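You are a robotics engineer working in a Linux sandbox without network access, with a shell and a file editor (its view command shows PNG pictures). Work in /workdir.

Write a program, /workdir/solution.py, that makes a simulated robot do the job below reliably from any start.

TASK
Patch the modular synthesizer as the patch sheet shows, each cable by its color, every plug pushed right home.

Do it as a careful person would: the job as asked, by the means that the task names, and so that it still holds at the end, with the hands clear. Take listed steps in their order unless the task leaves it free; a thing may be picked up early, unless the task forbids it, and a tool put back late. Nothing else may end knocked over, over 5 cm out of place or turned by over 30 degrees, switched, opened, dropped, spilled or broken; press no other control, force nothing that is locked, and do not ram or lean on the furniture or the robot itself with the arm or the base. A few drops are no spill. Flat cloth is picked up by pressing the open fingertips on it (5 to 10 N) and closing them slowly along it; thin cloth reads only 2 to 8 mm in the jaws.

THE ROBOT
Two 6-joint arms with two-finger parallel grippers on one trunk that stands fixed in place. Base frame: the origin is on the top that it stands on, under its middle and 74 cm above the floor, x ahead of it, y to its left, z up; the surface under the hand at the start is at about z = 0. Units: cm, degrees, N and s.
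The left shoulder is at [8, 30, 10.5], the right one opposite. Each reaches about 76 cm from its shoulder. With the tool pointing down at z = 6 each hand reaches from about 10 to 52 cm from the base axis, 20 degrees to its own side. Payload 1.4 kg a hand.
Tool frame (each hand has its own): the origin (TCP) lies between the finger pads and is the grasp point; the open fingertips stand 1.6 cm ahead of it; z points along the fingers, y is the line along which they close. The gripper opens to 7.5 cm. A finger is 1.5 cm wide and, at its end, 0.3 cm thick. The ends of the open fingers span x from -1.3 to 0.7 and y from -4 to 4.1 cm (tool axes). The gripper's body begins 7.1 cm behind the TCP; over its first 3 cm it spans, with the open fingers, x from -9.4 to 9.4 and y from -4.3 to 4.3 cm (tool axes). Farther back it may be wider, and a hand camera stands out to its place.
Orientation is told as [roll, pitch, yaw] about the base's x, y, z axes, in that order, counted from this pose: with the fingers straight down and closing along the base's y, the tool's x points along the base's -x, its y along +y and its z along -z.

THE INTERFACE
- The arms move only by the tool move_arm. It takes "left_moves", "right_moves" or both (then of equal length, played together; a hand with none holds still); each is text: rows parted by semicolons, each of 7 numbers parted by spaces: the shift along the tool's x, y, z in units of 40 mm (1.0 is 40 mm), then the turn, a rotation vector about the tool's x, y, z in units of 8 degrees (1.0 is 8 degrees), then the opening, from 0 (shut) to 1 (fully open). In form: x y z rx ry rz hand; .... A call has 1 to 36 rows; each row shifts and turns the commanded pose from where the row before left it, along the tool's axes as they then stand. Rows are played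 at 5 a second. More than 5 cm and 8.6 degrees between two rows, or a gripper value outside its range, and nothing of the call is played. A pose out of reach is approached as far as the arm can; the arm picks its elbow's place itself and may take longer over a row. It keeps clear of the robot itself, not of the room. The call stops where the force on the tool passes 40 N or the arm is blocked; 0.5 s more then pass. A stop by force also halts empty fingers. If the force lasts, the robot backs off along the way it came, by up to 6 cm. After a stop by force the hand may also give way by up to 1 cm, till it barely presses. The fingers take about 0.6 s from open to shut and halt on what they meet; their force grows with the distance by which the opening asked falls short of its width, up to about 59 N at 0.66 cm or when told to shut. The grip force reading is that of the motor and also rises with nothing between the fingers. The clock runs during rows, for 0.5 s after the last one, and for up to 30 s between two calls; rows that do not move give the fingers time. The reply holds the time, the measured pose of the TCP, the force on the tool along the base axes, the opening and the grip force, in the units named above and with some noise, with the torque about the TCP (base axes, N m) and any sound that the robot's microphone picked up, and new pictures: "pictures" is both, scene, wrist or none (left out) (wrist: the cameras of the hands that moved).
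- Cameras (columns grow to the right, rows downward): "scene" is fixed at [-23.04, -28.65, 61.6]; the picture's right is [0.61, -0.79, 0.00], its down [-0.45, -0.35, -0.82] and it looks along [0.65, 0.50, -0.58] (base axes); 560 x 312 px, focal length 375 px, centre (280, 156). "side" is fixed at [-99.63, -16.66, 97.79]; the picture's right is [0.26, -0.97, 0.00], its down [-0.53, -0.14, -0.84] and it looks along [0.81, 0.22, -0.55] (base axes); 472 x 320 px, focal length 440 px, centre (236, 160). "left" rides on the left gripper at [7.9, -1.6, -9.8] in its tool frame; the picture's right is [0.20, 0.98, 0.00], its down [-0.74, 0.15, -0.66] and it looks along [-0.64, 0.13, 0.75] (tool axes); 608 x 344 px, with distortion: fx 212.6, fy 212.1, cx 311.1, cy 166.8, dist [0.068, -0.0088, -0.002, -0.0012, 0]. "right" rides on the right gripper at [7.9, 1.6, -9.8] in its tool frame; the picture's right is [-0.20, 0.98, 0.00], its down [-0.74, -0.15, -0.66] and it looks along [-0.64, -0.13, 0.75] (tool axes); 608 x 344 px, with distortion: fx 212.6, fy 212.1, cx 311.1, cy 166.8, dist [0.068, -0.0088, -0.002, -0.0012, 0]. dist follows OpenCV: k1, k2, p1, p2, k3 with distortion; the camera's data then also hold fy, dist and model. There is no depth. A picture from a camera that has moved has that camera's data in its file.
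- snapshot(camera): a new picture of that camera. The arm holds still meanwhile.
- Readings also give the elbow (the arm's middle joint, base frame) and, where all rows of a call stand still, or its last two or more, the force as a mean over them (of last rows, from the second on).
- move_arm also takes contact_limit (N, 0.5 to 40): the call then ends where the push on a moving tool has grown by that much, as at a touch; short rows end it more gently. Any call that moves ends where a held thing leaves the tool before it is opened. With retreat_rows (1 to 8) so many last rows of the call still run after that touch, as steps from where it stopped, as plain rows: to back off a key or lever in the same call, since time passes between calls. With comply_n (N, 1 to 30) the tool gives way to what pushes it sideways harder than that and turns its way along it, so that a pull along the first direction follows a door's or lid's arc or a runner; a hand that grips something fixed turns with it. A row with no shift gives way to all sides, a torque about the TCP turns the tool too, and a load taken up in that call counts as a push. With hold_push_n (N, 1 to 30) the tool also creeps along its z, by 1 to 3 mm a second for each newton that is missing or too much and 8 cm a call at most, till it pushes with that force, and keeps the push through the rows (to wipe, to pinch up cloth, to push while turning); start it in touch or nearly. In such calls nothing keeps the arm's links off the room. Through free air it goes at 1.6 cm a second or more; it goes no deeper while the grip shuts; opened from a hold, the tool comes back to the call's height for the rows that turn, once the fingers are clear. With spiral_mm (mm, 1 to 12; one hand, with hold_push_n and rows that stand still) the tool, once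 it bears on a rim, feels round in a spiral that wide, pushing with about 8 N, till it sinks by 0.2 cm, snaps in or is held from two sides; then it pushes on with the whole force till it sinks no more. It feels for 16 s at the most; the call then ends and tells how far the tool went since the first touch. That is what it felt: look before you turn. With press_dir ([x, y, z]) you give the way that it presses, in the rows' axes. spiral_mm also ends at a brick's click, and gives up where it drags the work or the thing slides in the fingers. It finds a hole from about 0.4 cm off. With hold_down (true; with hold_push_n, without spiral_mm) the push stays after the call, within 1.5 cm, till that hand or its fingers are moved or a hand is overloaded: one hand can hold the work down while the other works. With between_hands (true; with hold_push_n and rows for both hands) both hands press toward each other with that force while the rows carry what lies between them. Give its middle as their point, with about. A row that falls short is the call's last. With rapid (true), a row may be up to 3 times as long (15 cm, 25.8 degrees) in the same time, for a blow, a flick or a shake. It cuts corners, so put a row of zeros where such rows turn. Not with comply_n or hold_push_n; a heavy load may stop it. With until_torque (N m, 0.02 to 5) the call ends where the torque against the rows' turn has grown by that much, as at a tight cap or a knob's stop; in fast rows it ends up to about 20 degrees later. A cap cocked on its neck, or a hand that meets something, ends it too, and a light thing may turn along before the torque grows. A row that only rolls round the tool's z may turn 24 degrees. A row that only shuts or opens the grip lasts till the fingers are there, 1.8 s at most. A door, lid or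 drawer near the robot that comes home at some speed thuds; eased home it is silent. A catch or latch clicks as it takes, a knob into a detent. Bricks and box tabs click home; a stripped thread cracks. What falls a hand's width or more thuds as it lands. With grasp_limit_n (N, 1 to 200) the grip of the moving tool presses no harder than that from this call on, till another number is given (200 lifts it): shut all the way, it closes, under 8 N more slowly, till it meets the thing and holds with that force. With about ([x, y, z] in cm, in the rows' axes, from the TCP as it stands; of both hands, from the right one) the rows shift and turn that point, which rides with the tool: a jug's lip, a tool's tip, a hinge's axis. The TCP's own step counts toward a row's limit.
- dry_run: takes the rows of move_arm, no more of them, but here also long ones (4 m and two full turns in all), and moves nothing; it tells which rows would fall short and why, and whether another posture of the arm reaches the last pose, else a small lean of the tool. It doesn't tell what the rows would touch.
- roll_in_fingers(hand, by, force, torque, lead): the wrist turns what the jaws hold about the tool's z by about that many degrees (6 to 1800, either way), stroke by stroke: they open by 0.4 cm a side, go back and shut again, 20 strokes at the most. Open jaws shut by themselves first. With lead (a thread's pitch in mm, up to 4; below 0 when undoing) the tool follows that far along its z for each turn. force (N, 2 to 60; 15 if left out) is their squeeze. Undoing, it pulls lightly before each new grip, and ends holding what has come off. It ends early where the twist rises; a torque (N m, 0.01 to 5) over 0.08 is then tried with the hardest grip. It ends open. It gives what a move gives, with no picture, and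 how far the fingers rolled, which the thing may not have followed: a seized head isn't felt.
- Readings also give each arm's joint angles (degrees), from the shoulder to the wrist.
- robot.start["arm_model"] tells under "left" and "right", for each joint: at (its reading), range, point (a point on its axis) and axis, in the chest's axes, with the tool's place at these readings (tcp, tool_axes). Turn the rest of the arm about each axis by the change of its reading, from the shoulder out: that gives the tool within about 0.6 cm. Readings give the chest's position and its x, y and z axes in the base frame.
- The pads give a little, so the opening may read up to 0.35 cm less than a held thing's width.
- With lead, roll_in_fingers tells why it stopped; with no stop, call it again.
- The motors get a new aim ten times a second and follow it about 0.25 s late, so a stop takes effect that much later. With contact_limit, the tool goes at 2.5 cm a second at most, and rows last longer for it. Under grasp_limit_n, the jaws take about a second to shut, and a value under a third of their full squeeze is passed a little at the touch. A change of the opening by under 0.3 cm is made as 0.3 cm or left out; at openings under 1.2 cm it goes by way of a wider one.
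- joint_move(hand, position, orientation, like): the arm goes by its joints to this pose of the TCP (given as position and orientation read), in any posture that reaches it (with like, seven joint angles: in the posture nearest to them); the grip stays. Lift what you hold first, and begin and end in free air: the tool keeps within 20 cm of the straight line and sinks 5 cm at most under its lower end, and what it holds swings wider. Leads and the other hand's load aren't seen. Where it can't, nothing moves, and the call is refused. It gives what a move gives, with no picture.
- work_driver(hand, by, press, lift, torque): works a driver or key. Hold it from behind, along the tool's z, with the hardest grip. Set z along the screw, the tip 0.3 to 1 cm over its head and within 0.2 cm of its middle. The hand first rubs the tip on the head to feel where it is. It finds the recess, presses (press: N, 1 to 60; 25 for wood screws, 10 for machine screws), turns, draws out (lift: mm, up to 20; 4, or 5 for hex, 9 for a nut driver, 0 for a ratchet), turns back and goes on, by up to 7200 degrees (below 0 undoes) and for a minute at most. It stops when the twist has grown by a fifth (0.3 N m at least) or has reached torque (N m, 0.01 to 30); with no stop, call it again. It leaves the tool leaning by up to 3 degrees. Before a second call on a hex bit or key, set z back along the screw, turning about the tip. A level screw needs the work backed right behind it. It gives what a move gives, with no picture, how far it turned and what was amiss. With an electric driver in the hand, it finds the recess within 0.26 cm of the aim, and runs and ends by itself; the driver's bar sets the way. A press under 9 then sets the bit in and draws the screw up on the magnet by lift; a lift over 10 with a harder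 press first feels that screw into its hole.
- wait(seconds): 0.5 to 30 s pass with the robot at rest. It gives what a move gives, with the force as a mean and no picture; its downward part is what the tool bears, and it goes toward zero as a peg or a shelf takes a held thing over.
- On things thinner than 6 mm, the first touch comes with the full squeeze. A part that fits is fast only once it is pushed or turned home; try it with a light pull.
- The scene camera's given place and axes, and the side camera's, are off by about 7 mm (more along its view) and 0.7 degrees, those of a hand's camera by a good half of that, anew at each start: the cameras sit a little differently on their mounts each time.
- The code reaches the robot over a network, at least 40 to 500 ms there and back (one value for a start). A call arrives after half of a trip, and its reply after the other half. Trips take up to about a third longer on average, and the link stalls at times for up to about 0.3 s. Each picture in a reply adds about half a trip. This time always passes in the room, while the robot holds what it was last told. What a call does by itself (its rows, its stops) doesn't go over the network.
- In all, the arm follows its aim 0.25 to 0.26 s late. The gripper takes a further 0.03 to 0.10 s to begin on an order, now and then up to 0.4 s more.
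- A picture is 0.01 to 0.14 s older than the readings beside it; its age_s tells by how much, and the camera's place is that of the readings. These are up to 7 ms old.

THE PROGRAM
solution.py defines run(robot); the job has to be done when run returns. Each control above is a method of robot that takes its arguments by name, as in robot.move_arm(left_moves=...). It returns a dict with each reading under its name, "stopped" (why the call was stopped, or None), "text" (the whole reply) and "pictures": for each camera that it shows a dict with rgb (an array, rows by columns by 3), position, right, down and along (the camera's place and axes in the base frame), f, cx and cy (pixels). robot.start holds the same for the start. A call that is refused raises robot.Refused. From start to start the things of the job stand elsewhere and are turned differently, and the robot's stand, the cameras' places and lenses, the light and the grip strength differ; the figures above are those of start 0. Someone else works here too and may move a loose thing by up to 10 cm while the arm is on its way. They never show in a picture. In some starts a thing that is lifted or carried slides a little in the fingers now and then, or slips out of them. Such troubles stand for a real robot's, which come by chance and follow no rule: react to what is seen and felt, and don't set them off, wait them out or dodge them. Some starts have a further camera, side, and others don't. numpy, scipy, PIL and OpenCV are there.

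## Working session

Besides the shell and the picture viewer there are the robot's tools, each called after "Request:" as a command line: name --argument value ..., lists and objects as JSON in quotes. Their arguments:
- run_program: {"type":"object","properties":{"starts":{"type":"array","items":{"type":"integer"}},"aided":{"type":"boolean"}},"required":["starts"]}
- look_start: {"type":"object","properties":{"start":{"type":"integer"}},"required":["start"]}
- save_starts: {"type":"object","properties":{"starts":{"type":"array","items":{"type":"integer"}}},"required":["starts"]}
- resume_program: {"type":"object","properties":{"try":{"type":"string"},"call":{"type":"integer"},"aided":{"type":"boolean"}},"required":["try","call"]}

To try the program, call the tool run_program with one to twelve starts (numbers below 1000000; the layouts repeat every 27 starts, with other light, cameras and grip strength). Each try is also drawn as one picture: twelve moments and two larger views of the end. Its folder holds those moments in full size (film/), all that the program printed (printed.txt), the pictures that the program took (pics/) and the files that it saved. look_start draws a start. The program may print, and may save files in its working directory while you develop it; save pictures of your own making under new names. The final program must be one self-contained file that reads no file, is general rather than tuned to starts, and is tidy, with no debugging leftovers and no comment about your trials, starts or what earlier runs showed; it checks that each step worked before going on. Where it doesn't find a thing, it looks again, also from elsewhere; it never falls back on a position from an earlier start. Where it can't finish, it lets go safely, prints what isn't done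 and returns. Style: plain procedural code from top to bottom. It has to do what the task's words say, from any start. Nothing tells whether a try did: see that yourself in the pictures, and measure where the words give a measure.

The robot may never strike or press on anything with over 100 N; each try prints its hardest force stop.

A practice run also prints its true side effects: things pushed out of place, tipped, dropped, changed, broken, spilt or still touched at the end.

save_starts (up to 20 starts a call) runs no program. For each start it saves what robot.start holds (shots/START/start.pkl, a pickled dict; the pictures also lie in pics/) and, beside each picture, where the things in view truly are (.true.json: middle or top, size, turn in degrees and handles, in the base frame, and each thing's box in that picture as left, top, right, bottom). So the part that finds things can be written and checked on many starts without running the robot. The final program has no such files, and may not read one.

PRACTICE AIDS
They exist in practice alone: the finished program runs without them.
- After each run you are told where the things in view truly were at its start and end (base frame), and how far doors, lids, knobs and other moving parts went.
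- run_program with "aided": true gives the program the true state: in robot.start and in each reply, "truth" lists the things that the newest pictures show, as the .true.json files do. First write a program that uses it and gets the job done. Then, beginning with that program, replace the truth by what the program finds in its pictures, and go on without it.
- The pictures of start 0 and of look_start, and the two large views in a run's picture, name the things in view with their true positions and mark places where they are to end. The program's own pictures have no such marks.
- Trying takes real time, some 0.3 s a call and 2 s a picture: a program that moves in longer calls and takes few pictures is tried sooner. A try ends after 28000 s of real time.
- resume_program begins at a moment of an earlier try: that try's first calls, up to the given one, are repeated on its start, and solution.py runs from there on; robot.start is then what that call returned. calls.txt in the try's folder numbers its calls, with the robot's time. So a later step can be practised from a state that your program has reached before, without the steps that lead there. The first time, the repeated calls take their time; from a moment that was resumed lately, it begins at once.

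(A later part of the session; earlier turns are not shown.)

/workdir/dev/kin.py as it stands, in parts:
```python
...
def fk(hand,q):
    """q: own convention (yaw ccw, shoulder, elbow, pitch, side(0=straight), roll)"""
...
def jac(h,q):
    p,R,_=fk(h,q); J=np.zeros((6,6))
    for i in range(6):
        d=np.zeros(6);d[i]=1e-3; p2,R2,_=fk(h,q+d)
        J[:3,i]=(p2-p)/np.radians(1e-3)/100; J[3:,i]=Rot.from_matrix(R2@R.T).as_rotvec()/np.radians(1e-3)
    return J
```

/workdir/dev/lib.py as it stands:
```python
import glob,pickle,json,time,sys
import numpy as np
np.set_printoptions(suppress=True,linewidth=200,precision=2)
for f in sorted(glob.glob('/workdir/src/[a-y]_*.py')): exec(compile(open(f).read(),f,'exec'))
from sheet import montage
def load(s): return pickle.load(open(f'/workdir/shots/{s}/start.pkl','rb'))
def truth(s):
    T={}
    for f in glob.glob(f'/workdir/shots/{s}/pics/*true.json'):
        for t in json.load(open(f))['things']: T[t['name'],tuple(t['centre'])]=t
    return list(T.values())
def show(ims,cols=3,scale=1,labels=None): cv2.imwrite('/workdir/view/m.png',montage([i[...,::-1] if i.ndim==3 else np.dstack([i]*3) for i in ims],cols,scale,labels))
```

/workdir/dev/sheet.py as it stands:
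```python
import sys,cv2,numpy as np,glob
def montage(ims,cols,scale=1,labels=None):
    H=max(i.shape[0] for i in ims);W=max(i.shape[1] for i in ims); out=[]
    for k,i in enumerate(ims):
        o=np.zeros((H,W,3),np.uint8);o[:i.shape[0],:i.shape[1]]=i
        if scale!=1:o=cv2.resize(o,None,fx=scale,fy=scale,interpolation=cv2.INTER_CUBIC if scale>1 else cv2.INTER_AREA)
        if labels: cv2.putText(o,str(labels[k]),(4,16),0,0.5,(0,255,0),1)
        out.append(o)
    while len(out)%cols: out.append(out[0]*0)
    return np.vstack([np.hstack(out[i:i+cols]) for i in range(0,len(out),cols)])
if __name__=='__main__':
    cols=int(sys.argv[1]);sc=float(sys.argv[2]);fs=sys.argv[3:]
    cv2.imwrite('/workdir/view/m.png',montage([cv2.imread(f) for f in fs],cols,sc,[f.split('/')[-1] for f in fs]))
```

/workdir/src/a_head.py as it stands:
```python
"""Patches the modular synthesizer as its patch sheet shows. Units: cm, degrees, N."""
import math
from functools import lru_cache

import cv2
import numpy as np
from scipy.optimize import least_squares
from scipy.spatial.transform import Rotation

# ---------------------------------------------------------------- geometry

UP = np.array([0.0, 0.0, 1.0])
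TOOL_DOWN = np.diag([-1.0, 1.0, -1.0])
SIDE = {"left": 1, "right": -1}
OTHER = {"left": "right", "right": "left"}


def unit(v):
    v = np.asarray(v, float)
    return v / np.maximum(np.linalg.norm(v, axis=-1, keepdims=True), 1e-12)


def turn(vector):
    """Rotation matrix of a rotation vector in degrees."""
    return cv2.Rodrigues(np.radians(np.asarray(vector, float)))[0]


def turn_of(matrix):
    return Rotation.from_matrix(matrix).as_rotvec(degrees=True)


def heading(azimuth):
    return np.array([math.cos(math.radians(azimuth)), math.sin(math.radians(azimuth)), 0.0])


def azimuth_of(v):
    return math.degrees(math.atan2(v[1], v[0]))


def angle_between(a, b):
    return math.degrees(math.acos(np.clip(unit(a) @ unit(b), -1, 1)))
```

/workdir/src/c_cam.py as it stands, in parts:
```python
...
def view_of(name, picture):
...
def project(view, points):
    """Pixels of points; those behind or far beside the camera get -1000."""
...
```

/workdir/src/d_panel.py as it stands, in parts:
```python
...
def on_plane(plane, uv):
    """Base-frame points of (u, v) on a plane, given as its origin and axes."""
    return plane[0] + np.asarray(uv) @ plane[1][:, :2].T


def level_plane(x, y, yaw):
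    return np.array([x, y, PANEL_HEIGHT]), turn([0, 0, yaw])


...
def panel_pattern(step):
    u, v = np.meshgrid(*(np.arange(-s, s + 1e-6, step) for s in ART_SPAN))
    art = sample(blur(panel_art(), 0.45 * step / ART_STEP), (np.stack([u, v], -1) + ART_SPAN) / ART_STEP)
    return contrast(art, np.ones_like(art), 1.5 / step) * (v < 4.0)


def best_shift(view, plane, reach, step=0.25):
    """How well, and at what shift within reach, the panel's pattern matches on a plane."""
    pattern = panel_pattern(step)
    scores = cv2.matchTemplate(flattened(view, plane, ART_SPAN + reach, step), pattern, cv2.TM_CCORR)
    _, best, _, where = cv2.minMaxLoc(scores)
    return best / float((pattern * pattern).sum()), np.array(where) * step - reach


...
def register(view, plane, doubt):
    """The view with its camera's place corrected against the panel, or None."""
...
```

Request:
run_program --starts '[5]'

```text
start 5: the program ran to its end; ended at 88 s after 43 calls; force stops 0; side effects: none; picture: runs/020_start5/film.png
truly, at the start (base frame, cm): yellow patch cable middle [31.2, 25.2, 0.3]; yellow plug middle [20.1, 22.3, 0.6], turned -58.0 degrees; yellow plug middle [22.1, 19.1, 0.6], turned -58.0 degrees; red patch cable middle [36.6, 43.5, 0.3]; red plug middle [25.3, 43.8, 0.6], turned -82.0 degrees; red plug middle [25.8, 40.0, 0.6], turned -82.0 degrees; green patch cable middle [46.0, 23.5, 0.3]; green plug middle [33.6, 24.9, 0.6], turned -95.0 degrees; green plug middle [33.3, 21.1, 0.6], turned -95.0 degrees; blue patch cable middle [52.5, -29.5, 0.3]; blue plug middle [41.4, -32.0, 0.6], turned -67.0 degrees; blue plug middle [42.9, -35.5, 0.6], turned -67.0 degrees; white patch cable middle [36.1, -17.3, 0.3]; white plug middle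 [25.7, -12.7, 0.6], turned -80.0 degrees; white plug middle [26.4, -16.4, 0.6], turned -80.0 degrees; modular synthesizer middle [49.9, 1.1, 3.2], turned -91.0 degrees
truly, at the end (base frame, cm): yellow patch cable middle [31.2, 25.2, 0.3]; yellow plug middle [20.1, 22.3, 0.6], turned -58.0 degrees; yellow plug middle [22.1, 19.1, 0.6], turned -58.0 degrees; red patch cable middle [36.6, 43.5, 0.3]; red plug middle [25.3, 43.8, 0.6], turned -82.0 degrees; red plug middle [25.8, 40.0, 0.6], turned -82.0 degrees; green patch cable middle [46.0, 23.5, 0.3]; green plug middle [33.6, 24.9, 0.6], turned -95.0 degrees; green plug middle [33.3, 21.1, 0.6], turned -95.0 degrees; blue patch cable middle [52.5, -29.5, 0.3]; blue plug middle [41.4, -32.0, 0.6], turned -67.0 degrees; blue plug middle [42.9, -35.5, 0.6], turned -67.0 degrees; white patch cable middle [36.1, -17.3, 0.3]; white plug middle [25.7, -12.7, 0.6], turned -80.0 degrees; white plug middle [26.4, -16.4, 0.6], turned -80.0 degrees; modular synthesizer middle [49.9, 1.1, 3.2], turned -91.0 degrees
180 10 z 1.66 tilt 10.9 tip z 0.19 [-5.6, -2.8, 23.3] [0.05, 0.51, 0.12]
180 20 z 1.82 tilt 21.6 tip z 0.43 [-6.1, -4.0, 22.2] [0.05, 0.5, 0.1]
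180 26 z 1.87 tilt 28.2 tip z 0.55 [-6.8, -5.0, 19.2] [0.07, 0.41, 0.13]
180 30 z 1.9 tilt 32.6 tip z 0.64 [-7.8, -4.9, 18.6] [0.12, 0.44, 0.12]
180 34 z 1.9 tilt 36.9 tip z 0.7 [-7.1, -4.6, 18.8] [0.08, 0.37, 0.17]
180 38 z 1.97 tilt 39.0 tip z 0.8 [-2.8, -0.5, 22.8] [-1.23, 1.7, 0.34]
180 42 z 2.42 tilt 41.5 tip z 1.3 [-1.4, -0.2, 27.7] [-2.06, 2.47, 0.34]
180 46 z 3.18 tilt 46.8 tip z 2.15 [-1.9, -2.5, 28.1] [-2.07, 2.58, 0.5]
0 30 z 1.55 tilt 30.4 tip z 0.26 [1.2, 3.4, 24.4] [0.31, 0.28, -0.15]
0 42 z 1.54 tilt 43.0 tip z 0.44 [1.8, 5.7, 20.4] [0.2, 0.25, -0.2]
0 46 z 1.52 tilt 47.6 tip z 0.51 [0.8, 5.8, 19.0] [0.14, 0.15, -0.19]
0 50 z 1.52 tilt 51.8 tip z 0.59 [0.7, 5.9, 16.9] [0.09, 0.16, -0.16]
UNREACHABLE [-15.1  22.  105.   78.1  49.5 121.6]
['right hand out of reach, approached as far as the arm can: row 1 (row 1: joint 6 at its end (1 is at the shoulder); short by 0.1 cm and 3.0 degrees)']
UNREACHABLE [-15.1  29.4 111.6  64.1  49.5 121.6]
0 54 z 1.53 tilt 52.4 tip z 0.61 [1.2, 4.7, 17.2] [0.13, 0.16, -0.14]
UNREACHABLE [-15.1  22.  105.   78.1  49.5 121.6]
```

```bash
cd /workdir
python3 - <<'E'
import sys; sys.path.insert(0,'dev')
from lib import *
ims=[]
for s in (0,8,12,21):
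    st=load(s); c=st['pictures']['side']; v=view_of('side',c); im=v['rgb'].copy()
    for z in range(0,70,10):
        for p in ([0,0,z],[-10,0,z],[-20,0,z]):
            x,y=project(v,np.array([p]))[0]; cv2.circle(im,(int(x),int(y)),1,(255,0,255),-1)
    ims.append(im)
show(ims,2,1.7)
E
```

```text
(no output)
```

View /workdir/view/m.png

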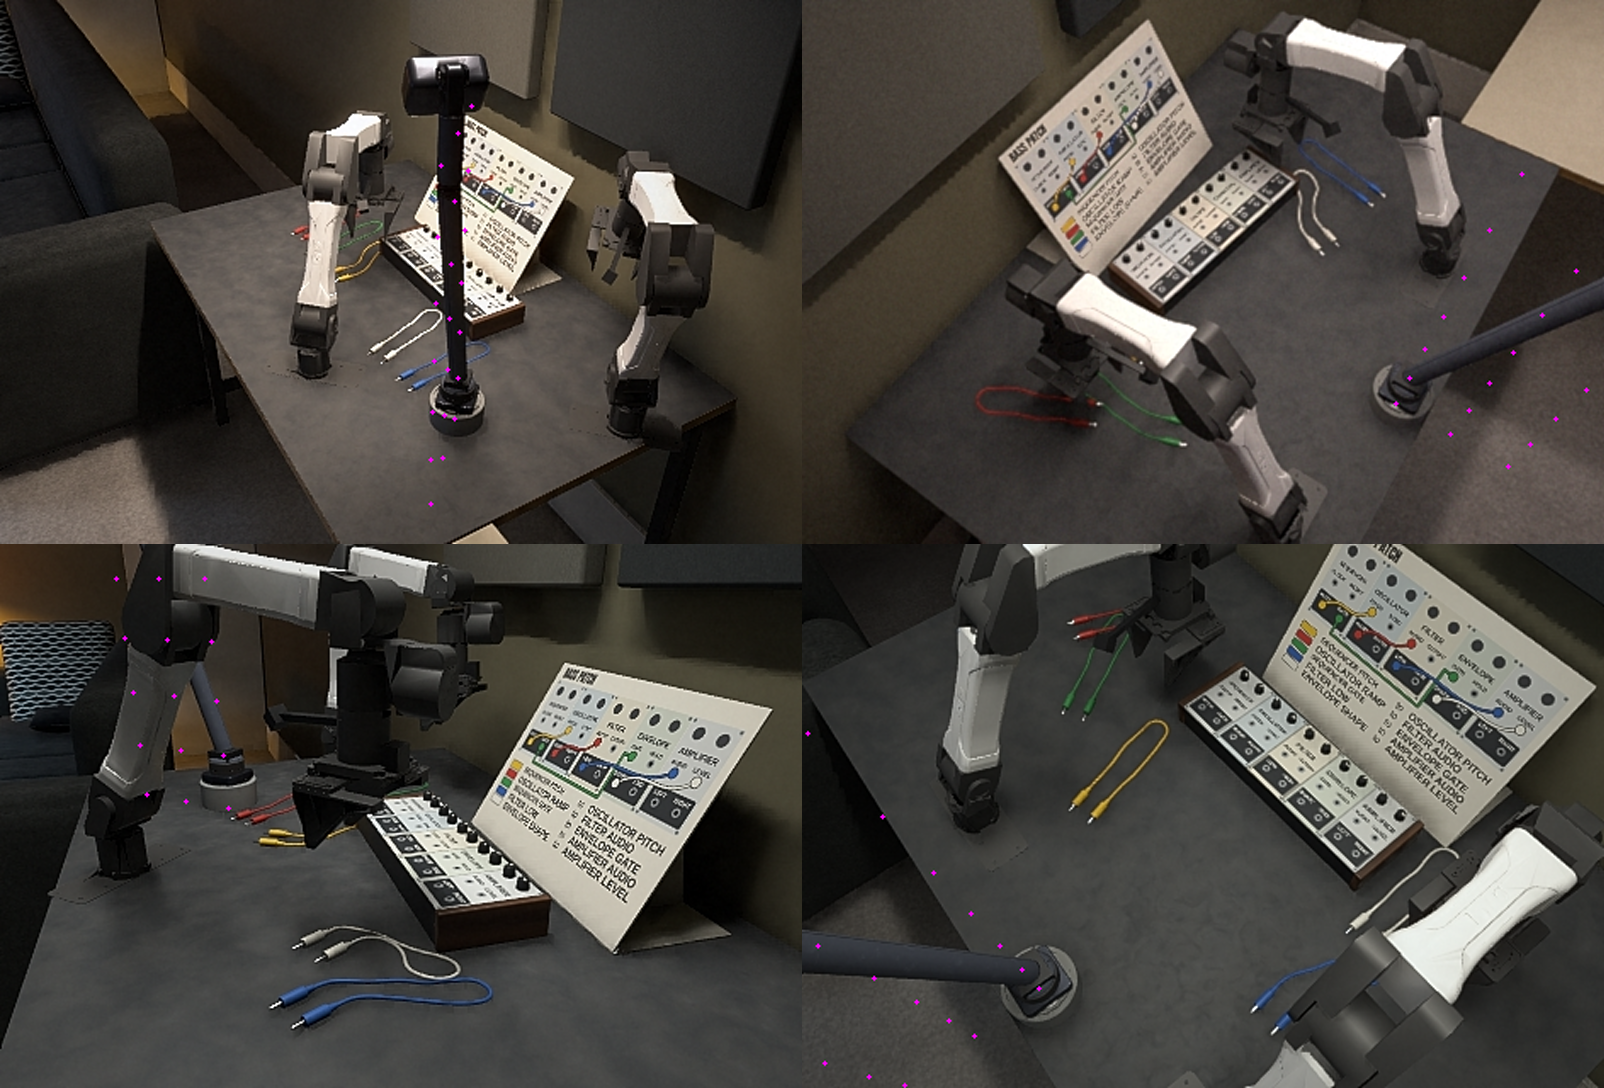

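```bash
cd /workdir && python3 - <<'E'
s=open('src/a_head.py').read()
s=s.replace("from functools import lru_cache\n","from functools import lru_cache\nfrom itertools import product\nfrom types import SimpleNamespace\n")
s=s.replace('''def heading(azimuth):
    return np.array([math.cos(math.radians(azimuth)), math.sin(math.radians(azimuth)), 0.0])
''','''def about_axis(axis, degrees):
    """Rotation matrices about x, y or z (0, 1, 2) for any array of angles."""
    cos, sin = np.cos(np.radians(degrees)), np.sin(np.radians(degrees))
    a, b = (axis + 1) % 3, (axis + 2) % 3
    matrix = np.zeros(np.shape(degrees) + (3, 3))
    matrix[..., axis, axis] = 1
    matrix[..., a, a] = matrix[..., b, b] = cos
    matrix[..., b, a], matrix[..., a, b] = sin, -sin
    return matrix


def heading(azimuth):
    return about_axis(2, azimuth)[..., 0]
''')
s=s.replace('''def angle_between(a, b):
    return math.degrees(math.acos(np.clip(unit(a) @ unit(b), -1, 1)))
''','''def angle_between(a, b):
    return np.degrees(np.arccos(np.clip((unit(a) * unit(b)).sum(-1), -1, 1)))


def length(v):
    return np.linalg.norm(v, axis=-1)


def grid(*choices):
    """Every combination of the choices, as one array for each."""
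    return [a.ravel() for a in np.meshgrid(*(np.asarray(c, float) for c in choices), indexing="ij")]
''')
s=s.replace('# ---------------------------------------------------------------- geometry\n','''# What is known of the room, and of each arm, as the job goes on.
world = SimpleNamespace()
arms = {"left": SimpleNamespace(), "right": SimpleNamespace()}

# ---------------------------------------------------------------- geometry
''')
open('src/a_head.py','w').write(s)
E
cat > src/b_kin.py <<'E'
# ---------------------------------------------------------------- kinematics
# Joints: base yaw, shoulder, elbow, wrist pitch, wrist side (0 is straight), roll.

JOINT_AXIS = (2, 1, 1, 1, 0, 2)
LINKS = np.array([[2, 0, 0], [0, 0, 26.4], [-6, 0, 24.5], [0, 0, 7.4], [0, 0, 0], [4.4, 0, 16.63]])
LINK_WEIGHT = np.array([0, 12, 9, 4.5, 4, 7.5])  # N
LINK_MIDDLE = np.array([[0, 0, 0], [0, 0, -13], [0, 0, -12], [-3, 0, -1], [0, 0, 3], [-3.5, 0, -9]])
JOINT_LOW = np.array([-148, -55, 16, -88, -80, -118.0])
JOINT_HIGH = np.array([148, 110, 160, 88, 80, 118.0])
STIFFNESS = np.radians([80, 80, 80, 10, 10, 10])  # N m per degree


def arm_base(hand):
    return np.array([6, 30 * SIDE[hand], 10.5])


def chain(hand, q):
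    """The end and the axes of each link, for one set of joint angles or many."""
    place, axes, places, frames = arm_base(hand), np.eye(3), [], []
    for j in range(6):
        axes = axes @ about_axis(JOINT_AXIS[j], q[..., j])
        place = place + axes @ LINKS[j]
        places.append(place)
        frames.append(axes)
    return np.stack(places, -2), np.stack(frames, -3)


def tool_pose(hand, q):
    places, frames = chain(hand, q)
    return places[..., 5, :], frames[..., 5, :, :]


def joints_of(hand, p, R):
    """Joint angles for one tool pose or many; out of reach, the elbow comes out below its range."""
    wrist = p - R @ LINKS[5] - arm_base(hand)
    yaw = np.arctan2(wrist[..., 1], wrist[..., 0])
    local = about_axis(2, -np.degrees(yaw)) @ R
    side = np.arcsin(np.clip(-local[..., 1, 2], -1, 1))
    pitch = np.arctan2(local[..., 0, 2], local[..., 2, 2]) % (2 * np.pi)
    roll = np.arctan2(local[..., 1, 0], local[..., 1, 1])
    out = length(wrist[..., :2]) - LINKS[0, 0] - LINKS[3, 2] * np.sin(pitch)
    up = wrist[..., 2] - LINKS[3, 2] * np.cos(pitch)
    upper, fore = length(LINKS[1]), length(LINKS[2])
    bend = np.arccos(np.clip((out ** 2 + up ** 2 - upper ** 2 - fore ** 2) / (2 * upper * fore), -1, 1))
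    shoulder = np.arctan2(out, up) - np.arctan2(fore * np.sin(bend), upper + fore * np.cos(bend))
    elbow = bend + math.atan2(-LINKS[2, 0], LINKS[2, 2])
    return np.degrees(np.stack([yaw, shoulder, elbow, pitch - shoulder - elbow, side, roll], -1))


def joint_room(q):
    return np.minimum(q - JOINT_LOW, JOINT_HIGH - q).min(-1)


def joint_lines(hand, q):
    """A point on each joint's axis, the axis, and the links' ends and frames."""
    places, frames = chain(hand, q)
    points = places - np.einsum("...jab,jb->...ja", frames, LINKS)
    axes = np.stack([frames[..., j, :, JOINT_AXIS[j]] for j in range(6)], -2)
    return points, axes, places, frames


def joint_torques(hand, q, point, force):
    """The joints' torques (N m) that exert a force at a point of the hand."""
    points, axes, _, _ = joint_lines(hand, q)
    return (np.cross(point[..., None, :] - points, force) * axes).sum(-1) / 100


def gravity_torques(hand, q):
    points, axes, places, frames = joint_lines(hand, q)
    middles = places + np.einsum("jab,jb->ja", frames, LINK_MIDDLE)
    levers = np.array([LINK_WEIGHT[j:] @ (middles[j:] - points[j]) for j in range(6)])
    return (np.cross(levers, -UP) * axes).sum(-1) / 100


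def pointing(azimuth, tilt, roll=0.0):
    """Tool axes with the fingers tilted from straight down towards an azimuth; roll 0 has the camera underneath."""
    return about_axis(2, azimuth) @ about_axis(1, -np.asarray(tilt)) @ TOOL_DOWN @ about_axis(2, roll)


E
cat > dev/t8.py <<'E'
from lib import *
import kin
q=np.array([20,30,80,40,15,-30.]); print(tool_pose('left',q)[0],kin.fk('left',q)[0], joints_of('left',*tool_pose('left',np.array([q,q+5]))))
print(gravity_torques('left',q), joint_torques('left',q,tool_pose('left',q)[0],-UP*10), kin.jac('left',q).T@[0,0,-10,0,0,0])
def find_panel(view):
    step=0.5; pattern=panel_pattern(step); best=[]
    for yaw in range(-150,-29,3):
        score,shift=best_shift(view,level_plane(45,-8,yaw),35,step)
        best.append((score,yaw,on_plane(level_plane(45,-8,yaw),shift)))
    best.sort(key=lambda b:-b[0]); b=best[0]
    other=max(c[0] for c in best if abs(c[1]-b[1])>12)
    return b,other
for s in range(40):
    st=load(s); T=[t for t in truth(s) if 'synth' in t['name']]
    line=f'{s:2d} '
    for n in ('scene','side'):
        if n not in st['pictures']: continue
        t0=time.time(); v=view_of(n,st['pictures'][n]); b,o=find_panel(v)
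        r=register(v,level_plane(b[2][0],b[2][1],b[1]),(1,1))
        e=(b[2][:2]-T[0]['centre'][:2], b[1]-T[0]['yaw']) if T else (b[2][:2],b[1])
        line+=f'| {n} {b[0]:.2f} {o:.2f} {e[0]} {e[1]} reg {len(r["marks"][0]) if r else 0} '
    print(line)
print(time.time()-t0)
E
cd dev && python3 t8.py
```

```text
[53.7  40.52  8.89] [53.7  40.52  8.89] [[ 20.  30.  80.  40.  15. -30.]
 [ 25.  35.  85.  45.  20. -25.]]
[ 0.   10.32  6.22  0.97 -0.18  0.03] [ 0.    4.64  3.32  0.81 -0.56  0.2 ] [ 0.    4.64  3.32  0.81 -0.56  0.2 ]
 0 | scene 0.68 0.25 [ 1.23 -0.06] 0.0 reg 31 | side 0.66 0.17 [0.87 0.29] 0.0 reg 17 
 1 | scene 0.90 0.21 [-0.26 -0.25] 0.0 reg 28 | side 0.78 0.36 [-0.26 -0.25] 0.0 reg 30 
 2 | scene 0.76 0.27 [ 0.02 -1.17] -1.0 reg 32 | side 0.77 0.18 [ 0.6  -0.02] 2.0 reg 29 
 3 | scene 0.65 0.44 [-0.09  2.87] -1.0 reg 21 | side 0.64 0.28 [ 1.18 -0.96] -1.0 reg 26 
 4 | scene 0.88 0.39 [39.04  9.69] -141 reg 32 | side 0.85 0.34 [38.96  8.99] -141 reg 32 
 5 | scene 0.74 0.16 [-0.4  1.9] 1.0 reg 30 | side 0.72 0.16 [ 0.6 -0.6] 1.0 reg 32 
 6 | scene 0.64 0.37 [ 47.83 -20.02] -45 reg 32 | side 0.74 0.17 [ 47.12 -17.9 ] -45 reg 28 
 7 | scene 0.50 0.29 [ 2.3 -6.1] 1.0 reg 28 | side 0.58 0.34 [ 0.3 -0.6] 1.0 reg 18 
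 8 | scene 0.58 0.29 [-0.41 -2.25] 0.0 reg 22 | side 0.96 0.30 [-0.17 -0.77] 0.0 reg 32 
 9 | scene 0.74 0.30 [-0.27  0.14] 0.0 reg 31 | side 0.72 0.27 [ 1.5  -0.92] 0.0 reg 29 
10 | scene 0.63 0.38 [1.1 2. ] 1.0 reg 27 | side 0.60 0.31 [0.1 1. ] 1.0 reg 27 
11 | scene 0.88 0.42 [ 2.61 -0.98] 1.0 reg 27 | side 0.61 0.38 [-1.63  0.43] 1.0 reg 32 
12 | scene 0.58 0.28 [ 0.29 -0.51] 0.0 reg 23 | side 0.66 0.34 [-1.01  1.68] 0.0 reg 27 
13 | scene 0.67 0.39 [-2.51 -0.41] 2.0 reg 30 | side 0.70 0.36 [-1.09 -0.41] 2.0 reg 25 
14 | scene 0.57 0.22 [-1.67 -0.03] 1.0 reg 17 | side 0.73 0.22 [ 1.52 -0.22] 1.0 reg 30 
15 | scene 0.62 0.34 [-0.69 -0.2 ] 0.0 reg 22 | side 0.70 0.20 [ 1.77 -0.68] 0.0 reg 27 
16 | scene 0.62 0.36 [ 47.49 -14.5 ] -48 reg 27 | side 0.64 0.26 [ 46.06 -16.84] -45 reg 31 
17 | scene 0.56 0.17 [-0.02 -0.56] 1.0 reg 25 | side 0.55 0.23 [-1.66  0.68] 1.0 reg 31 
18 | scene 0.51 0.37 [-1.5 -0.7] -1.0 reg 23 | side 0.80 0.35 [-0.5 -1.2] -1.0 reg 29 
19 | scene 0.63 0.29 [-0.05  2.15] 1.0 reg 32 | side 0.72 0.18 [-0.16  0.04] 1.0 reg 19 
20 | scene 0.67 0.32 [ 0.42 -1.04] 0.0 reg 28 | side 0.84 0.23 [1.32 1.01] 0.0 reg 19 
21 | scene 0.61 0.16 [ 0.02 -1.78] 1.0 reg 28 | side 0.92 0.24 [ 0.44 -0.26] 1.0 reg 32 
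22 | scene 0.78 0.28 [ 2.48 -0.31] 0.0 reg 30 | side 0.63 0.28 [0.   0.04] 0.0 reg 32 
23 | scene 0.74 0.38 [41.82  9.32] -135 reg 31 | side 0.63 0.20 [43.44  9.43] -138 reg 32 
24 | scene 0.76 0.35 [38.72 10.44] -132 reg 30 | side 0.79 0.38 [39.28 13.3 ] -132 reg 32 
25 | scene 0.80 0.28 [-0.7 -0.2] -2.0 reg 28 | side 0.71 0.35 [-0.05 -0.2 ] 1.0 reg 31 
26 | scene 0.58 0.31 [-2.26  2.94] -1.0 reg 32 | side 0.87 0.19 [0.21 1.17] -1.0 reg 32 
27 | scene 0.72 0.26 [ 2.29 -0.42] 0.0 reg 31 | side 0.54 0.30 [ 1.23 -0.77] 0.0 reg 11 
28 | scene 0.59 0.37 [-1.33  3.2 ] 0.0 reg 28 | side 0.61 0.21 [ 4.03 -0.51] 0.0 reg 26 
29 | scene 0.76 0.24 [-1.34 -0.72] 2.0 reg 29 | side 0.73 0.23 [ 0.04 -1.67] -1.0 reg 31 
30 | scene 0.70 0.49 [-0.41 -0.34] 2.0 reg 23 | side 0.59 0.30 [-0.64  0.01] -1.0 reg 32 
31 | scene 0.75 0.18 [37.48  8.43] -141 reg 32 | side 0.84 0.38 [39.04  9.69] -141 reg 32 
32 | scene 0.53 0.32 [ 1.1 -0.6] 1.0 reg 23 | side 0.68 0.30 [ 0.04 -0.85] -2.0 reg 27 
33 | scene 0.83 0.40 [ 47.83 -17.9 ] -45 reg 31 | side 0.77 0.38 [ 46.41 -17.19] -45 reg 32 
34 | scene 0.59 0.30 [-0.2 -0.6] 1.0 reg 22 | side 0.63 0.28 [0.8 0.4] 1.0 reg 24 
35 | scene 0.87 0.31 [-0.17 -0.77] 0.0 reg 32 | side 0.82 0.26 [ 0.4  -0.35] 0.0 reg 20 
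36 | scene 0.62 0.32 [ 0.79 -0.22] 0.0 reg 28 | side 0.65 0.20 [ 0.08 -0.22] 0.0 reg 25 
37 | scene 0.60 0.16 [ 2.1 -1. ] 1.0 reg 21 | side 0.61 0.15 [-0.4  0.5] 1.0 reg 17 
38 | scene 0.81 0.42 [-0.22 -2.4 ] 1.0 reg 29 | side 0.80 0.17 [ 1.2  -0.28] 1.0 reg 32 
39 | scene 0.59 0.34 [ 4.94 -6.42] 0.0 reg 21 | side 0.99 0.21 [0.36 0.9 ] 0.0 reg 25 
0.21393203735351562
```

```bash
cd /workdir && ls . src dev runs && cat src/a_head.py src/b_kin.py
```

```text
.:
dev
pics
runs
shots
solution.py
src
start0
view

dev:
base.py
cal5.pkl
chk.py
e1.py
e10.py
e11.py
e12.py
e2.py
e3.py
e4.py
e5.pkl
e5.py
e6.py
e7.py
e8.py
e9.py
fing.py
geo.py
geo2.py
kin.py
lay.py
lib.py
mont.py
sheet.py
stiff.py
t1.py
t2.py
t3.py
t4.py
t5.py
t6.py
t7.py
t8.py
z1.py

runs:
003_start5
004_start5
005_start5
006_start5
007_start18
007_start7
008_start18
008_start7
009_start5
010_start5
011_start5
012_start5
013_start5
014_start5
015_start5
016_start5
017_start5
018_start5
019_start5
020_start5

src:
a_head.py
b_kin.py
c_cam.py
d_panel.py
"""Patches the modular synthesizer as its patch sheet shows. Units: cm, degrees, N."""
import math
from functools import lru_cache
from itertools import product
from types import SimpleNamespace

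import cv2
import numpy as np
from scipy.optimize import least_squares
from scipy.spatial.transform import Rotation

# What is known of the room, and of each arm, as the job goes on.
world = SimpleNamespace()
arms = {"left": SimpleNamespace(), "right": SimpleNamespace()}

# ---------------------------------------------------------------- geometry

UP = np.array([0.0, 0.0, 1.0])
TOOL_DOWN = np.diag([-1.0, 1.0, -1.0])
SIDE = {"left": 1, "right": -1}
OTHER = {"left": "right", "right": "left"}


def unit(v):
    v = np.asarray(v, float)
    return v / np.maximum(np.linalg.norm(v, axis=-1, keepdims=True), 1e-12)


def turn(vector):
    """Rotation matrix of a rotation vector in degrees."""
    return cv2.Rodrigues(np.radians(np.asarray(vector, float)))[0]


def turn_of(matrix):
    return Rotation.from_matrix(matrix).as_rotvec(degrees=True)


def about_axis(axis, degrees):
    """Rotation matrices about x, y or z (0, 1, 2) for any array of angles."""
    cos, sin = np.cos(np.radians(degrees)), np.sin(np.radians(degrees))
    a, b = (axis + 1) % 3, (axis + 2) % 3
    matrix = np.zeros(np.shape(degrees) + (3, 3))
    matrix[..., axis, axis] = 1
    matrix[..., a, a] = matrix[..., b, b] = cos
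    matrix[..., b, a], matrix[..., a, b] = sin, -sin
    return matrix


def heading(azimuth):
    return about_axis(2, azimuth)[..., 0]


def azimuth_of(v):
    return math.degrees(math.atan2(v[1], v[0]))


def angle_between(a, b):
    return np.degrees(np.arccos(np.clip((unit(a) * unit(b)).sum(-1), -1, 1)))


def length(v):
    return np.linalg.norm(v, axis=-1)


def grid(*choices):
    """Every combination of the choices, as one array for each."""
    return [a.ravel() for a in np.meshgrid(*(np.asarray(c, float) for c in choices), indexing="ij")]


# ---------------------------------------------------------------- kinematics
# Joints: base yaw, shoulder, elbow, wrist pitch, wrist side (0 is straight), roll.

JOINT_AXIS = (2, 1, 1, 1, 0, 2)
LINKS = np.array([[2, 0, 0], [0, 0, 26.4], [-6, 0, 24.5], [0, 0, 7.4], [0, 0, 0], [4.4, 0, 16.63]])
LINK_WEIGHT = np.array([0, 12, 9, 4.5, 4, 7.5])  # N
LINK_MIDDLE = np.array([[0, 0, 0], [0, 0, -13], [0, 0, -12], [-3, 0, -1], [0, 0, 3], [-3.5, 0, -9]])
JOINT_LOW = np.array([-148, -55, 16, -88, -80, -118.0])
JOINT_HIGH = np.array([148, 110, 160, 88, 80, 118.0])
STIFFNESS = np.radians([80, 80, 80, 10, 10, 10])  # N m per degree


def arm_base(hand):
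    return np.array([6, 30 * SIDE[hand], 10.5])


def chain(hand, q):
    """The end and the axes of each link, for one set of joint angles or many."""
    place, axes, places, frames = arm_base(hand), np.eye(3), [], []
    for j in range(6):
        axes = axes @ about_axis(JOINT_AXIS[j], q[..., j])
        place = place + axes @ LINKS[j]
        places.append(place)
        frames.append(axes)
    return np.stack(places, -2), np.stack(frames, -3)


def tool_pose(hand, q):
    places, frames = chain(hand, q)
    return places[..., 5, :], frames[..., 5, :, :]


def joints_of(hand, p, R):
    """Joint angles for one tool pose or many; out of reach, the elbow comes out below its range."""
    wrist = p - R @ LINKS[5] - arm_base(hand)
    yaw = np.arctan2(wrist[..., 1], wrist[..., 0])
    local = about_axis(2, -np.degrees(yaw)) @ R
    side = np.arcsin(np.clip(-local[..., 1, 2], -1, 1))
    pitch = np.arctan2(local[..., 0, 2], local[..., 2, 2]) % (2 * np.pi)
    roll = np.arctan2(local[..., 1, 0], local[..., 1, 1])
    out = length(wrist[..., :2]) - LINKS[0, 0] - LINKS[3, 2] * np.sin(pitch)
    up = wrist[..., 2] - LINKS[3, 2] * np.cos(pitch)
    upper, fore = length(LINKS[1]), length(LINKS[2])
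    bend = np.arccos(np.clip((out ** 2 + up ** 2 - upper ** 2 - fore ** 2) / (2 * upper * fore), -1, 1))
    shoulder = np.arctan2(out, up) - np.arctan2(fore * np.sin(bend), upper + fore * np.cos(bend))
    elbow = bend + math.atan2(-LINKS[2, 0], LINKS[2, 2])
    return np.degrees(np.stack([yaw, shoulder, elbow, pitch - shoulder - elbow, side, roll], -1))


def joint_room(q):
    return np.minimum(q - JOINT_LOW, JOINT_HIGH - q).min(-1)


def joint_lines(hand, q):
    """A point on each joint's axis, the axis, and the links' ends and frames."""
    places, frames = chain(hand, q)
    points = places - np.einsum("...jab,jb->...ja", frames, LINKS)
    axes = np.stack([frames[..., j, :, JOINT_AXIS[j]] for j in range(6)], -2)
    return points, axes, places, frames


def joint_torques(hand, q, point, force):
    """The joints' torques (N m) that exert a force at a point of the hand."""
    points, axes, _, _ = joint_lines(hand, q)
    return (np.cross(point[..., None, :] - points, force) * axes).sum(-1) / 100


def gravity_torques(hand, q):
    points, axes, places, frames = joint_lines(hand, q)
    middles = places + np.einsum("jab,jb->ja", frames, LINK_MIDDLE)
    levers = np.array([LINK_WEIGHT[j:] @ (middles[j:] - points[j]) for j in range(6)])
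    return (np.cross(levers, -UP) * axes).sum(-1) / 100


def pointing(azimuth, tilt, roll=0.0):
    """Tool axes with the fingers tilted from straight down towards an azimuth; roll 0 has the camera underneath."""
    return about_axis(2, azimuth) @ about_axis(1, -np.asarray(tilt)) @ TOOL_DOWN @ about_axis(2, roll)
```

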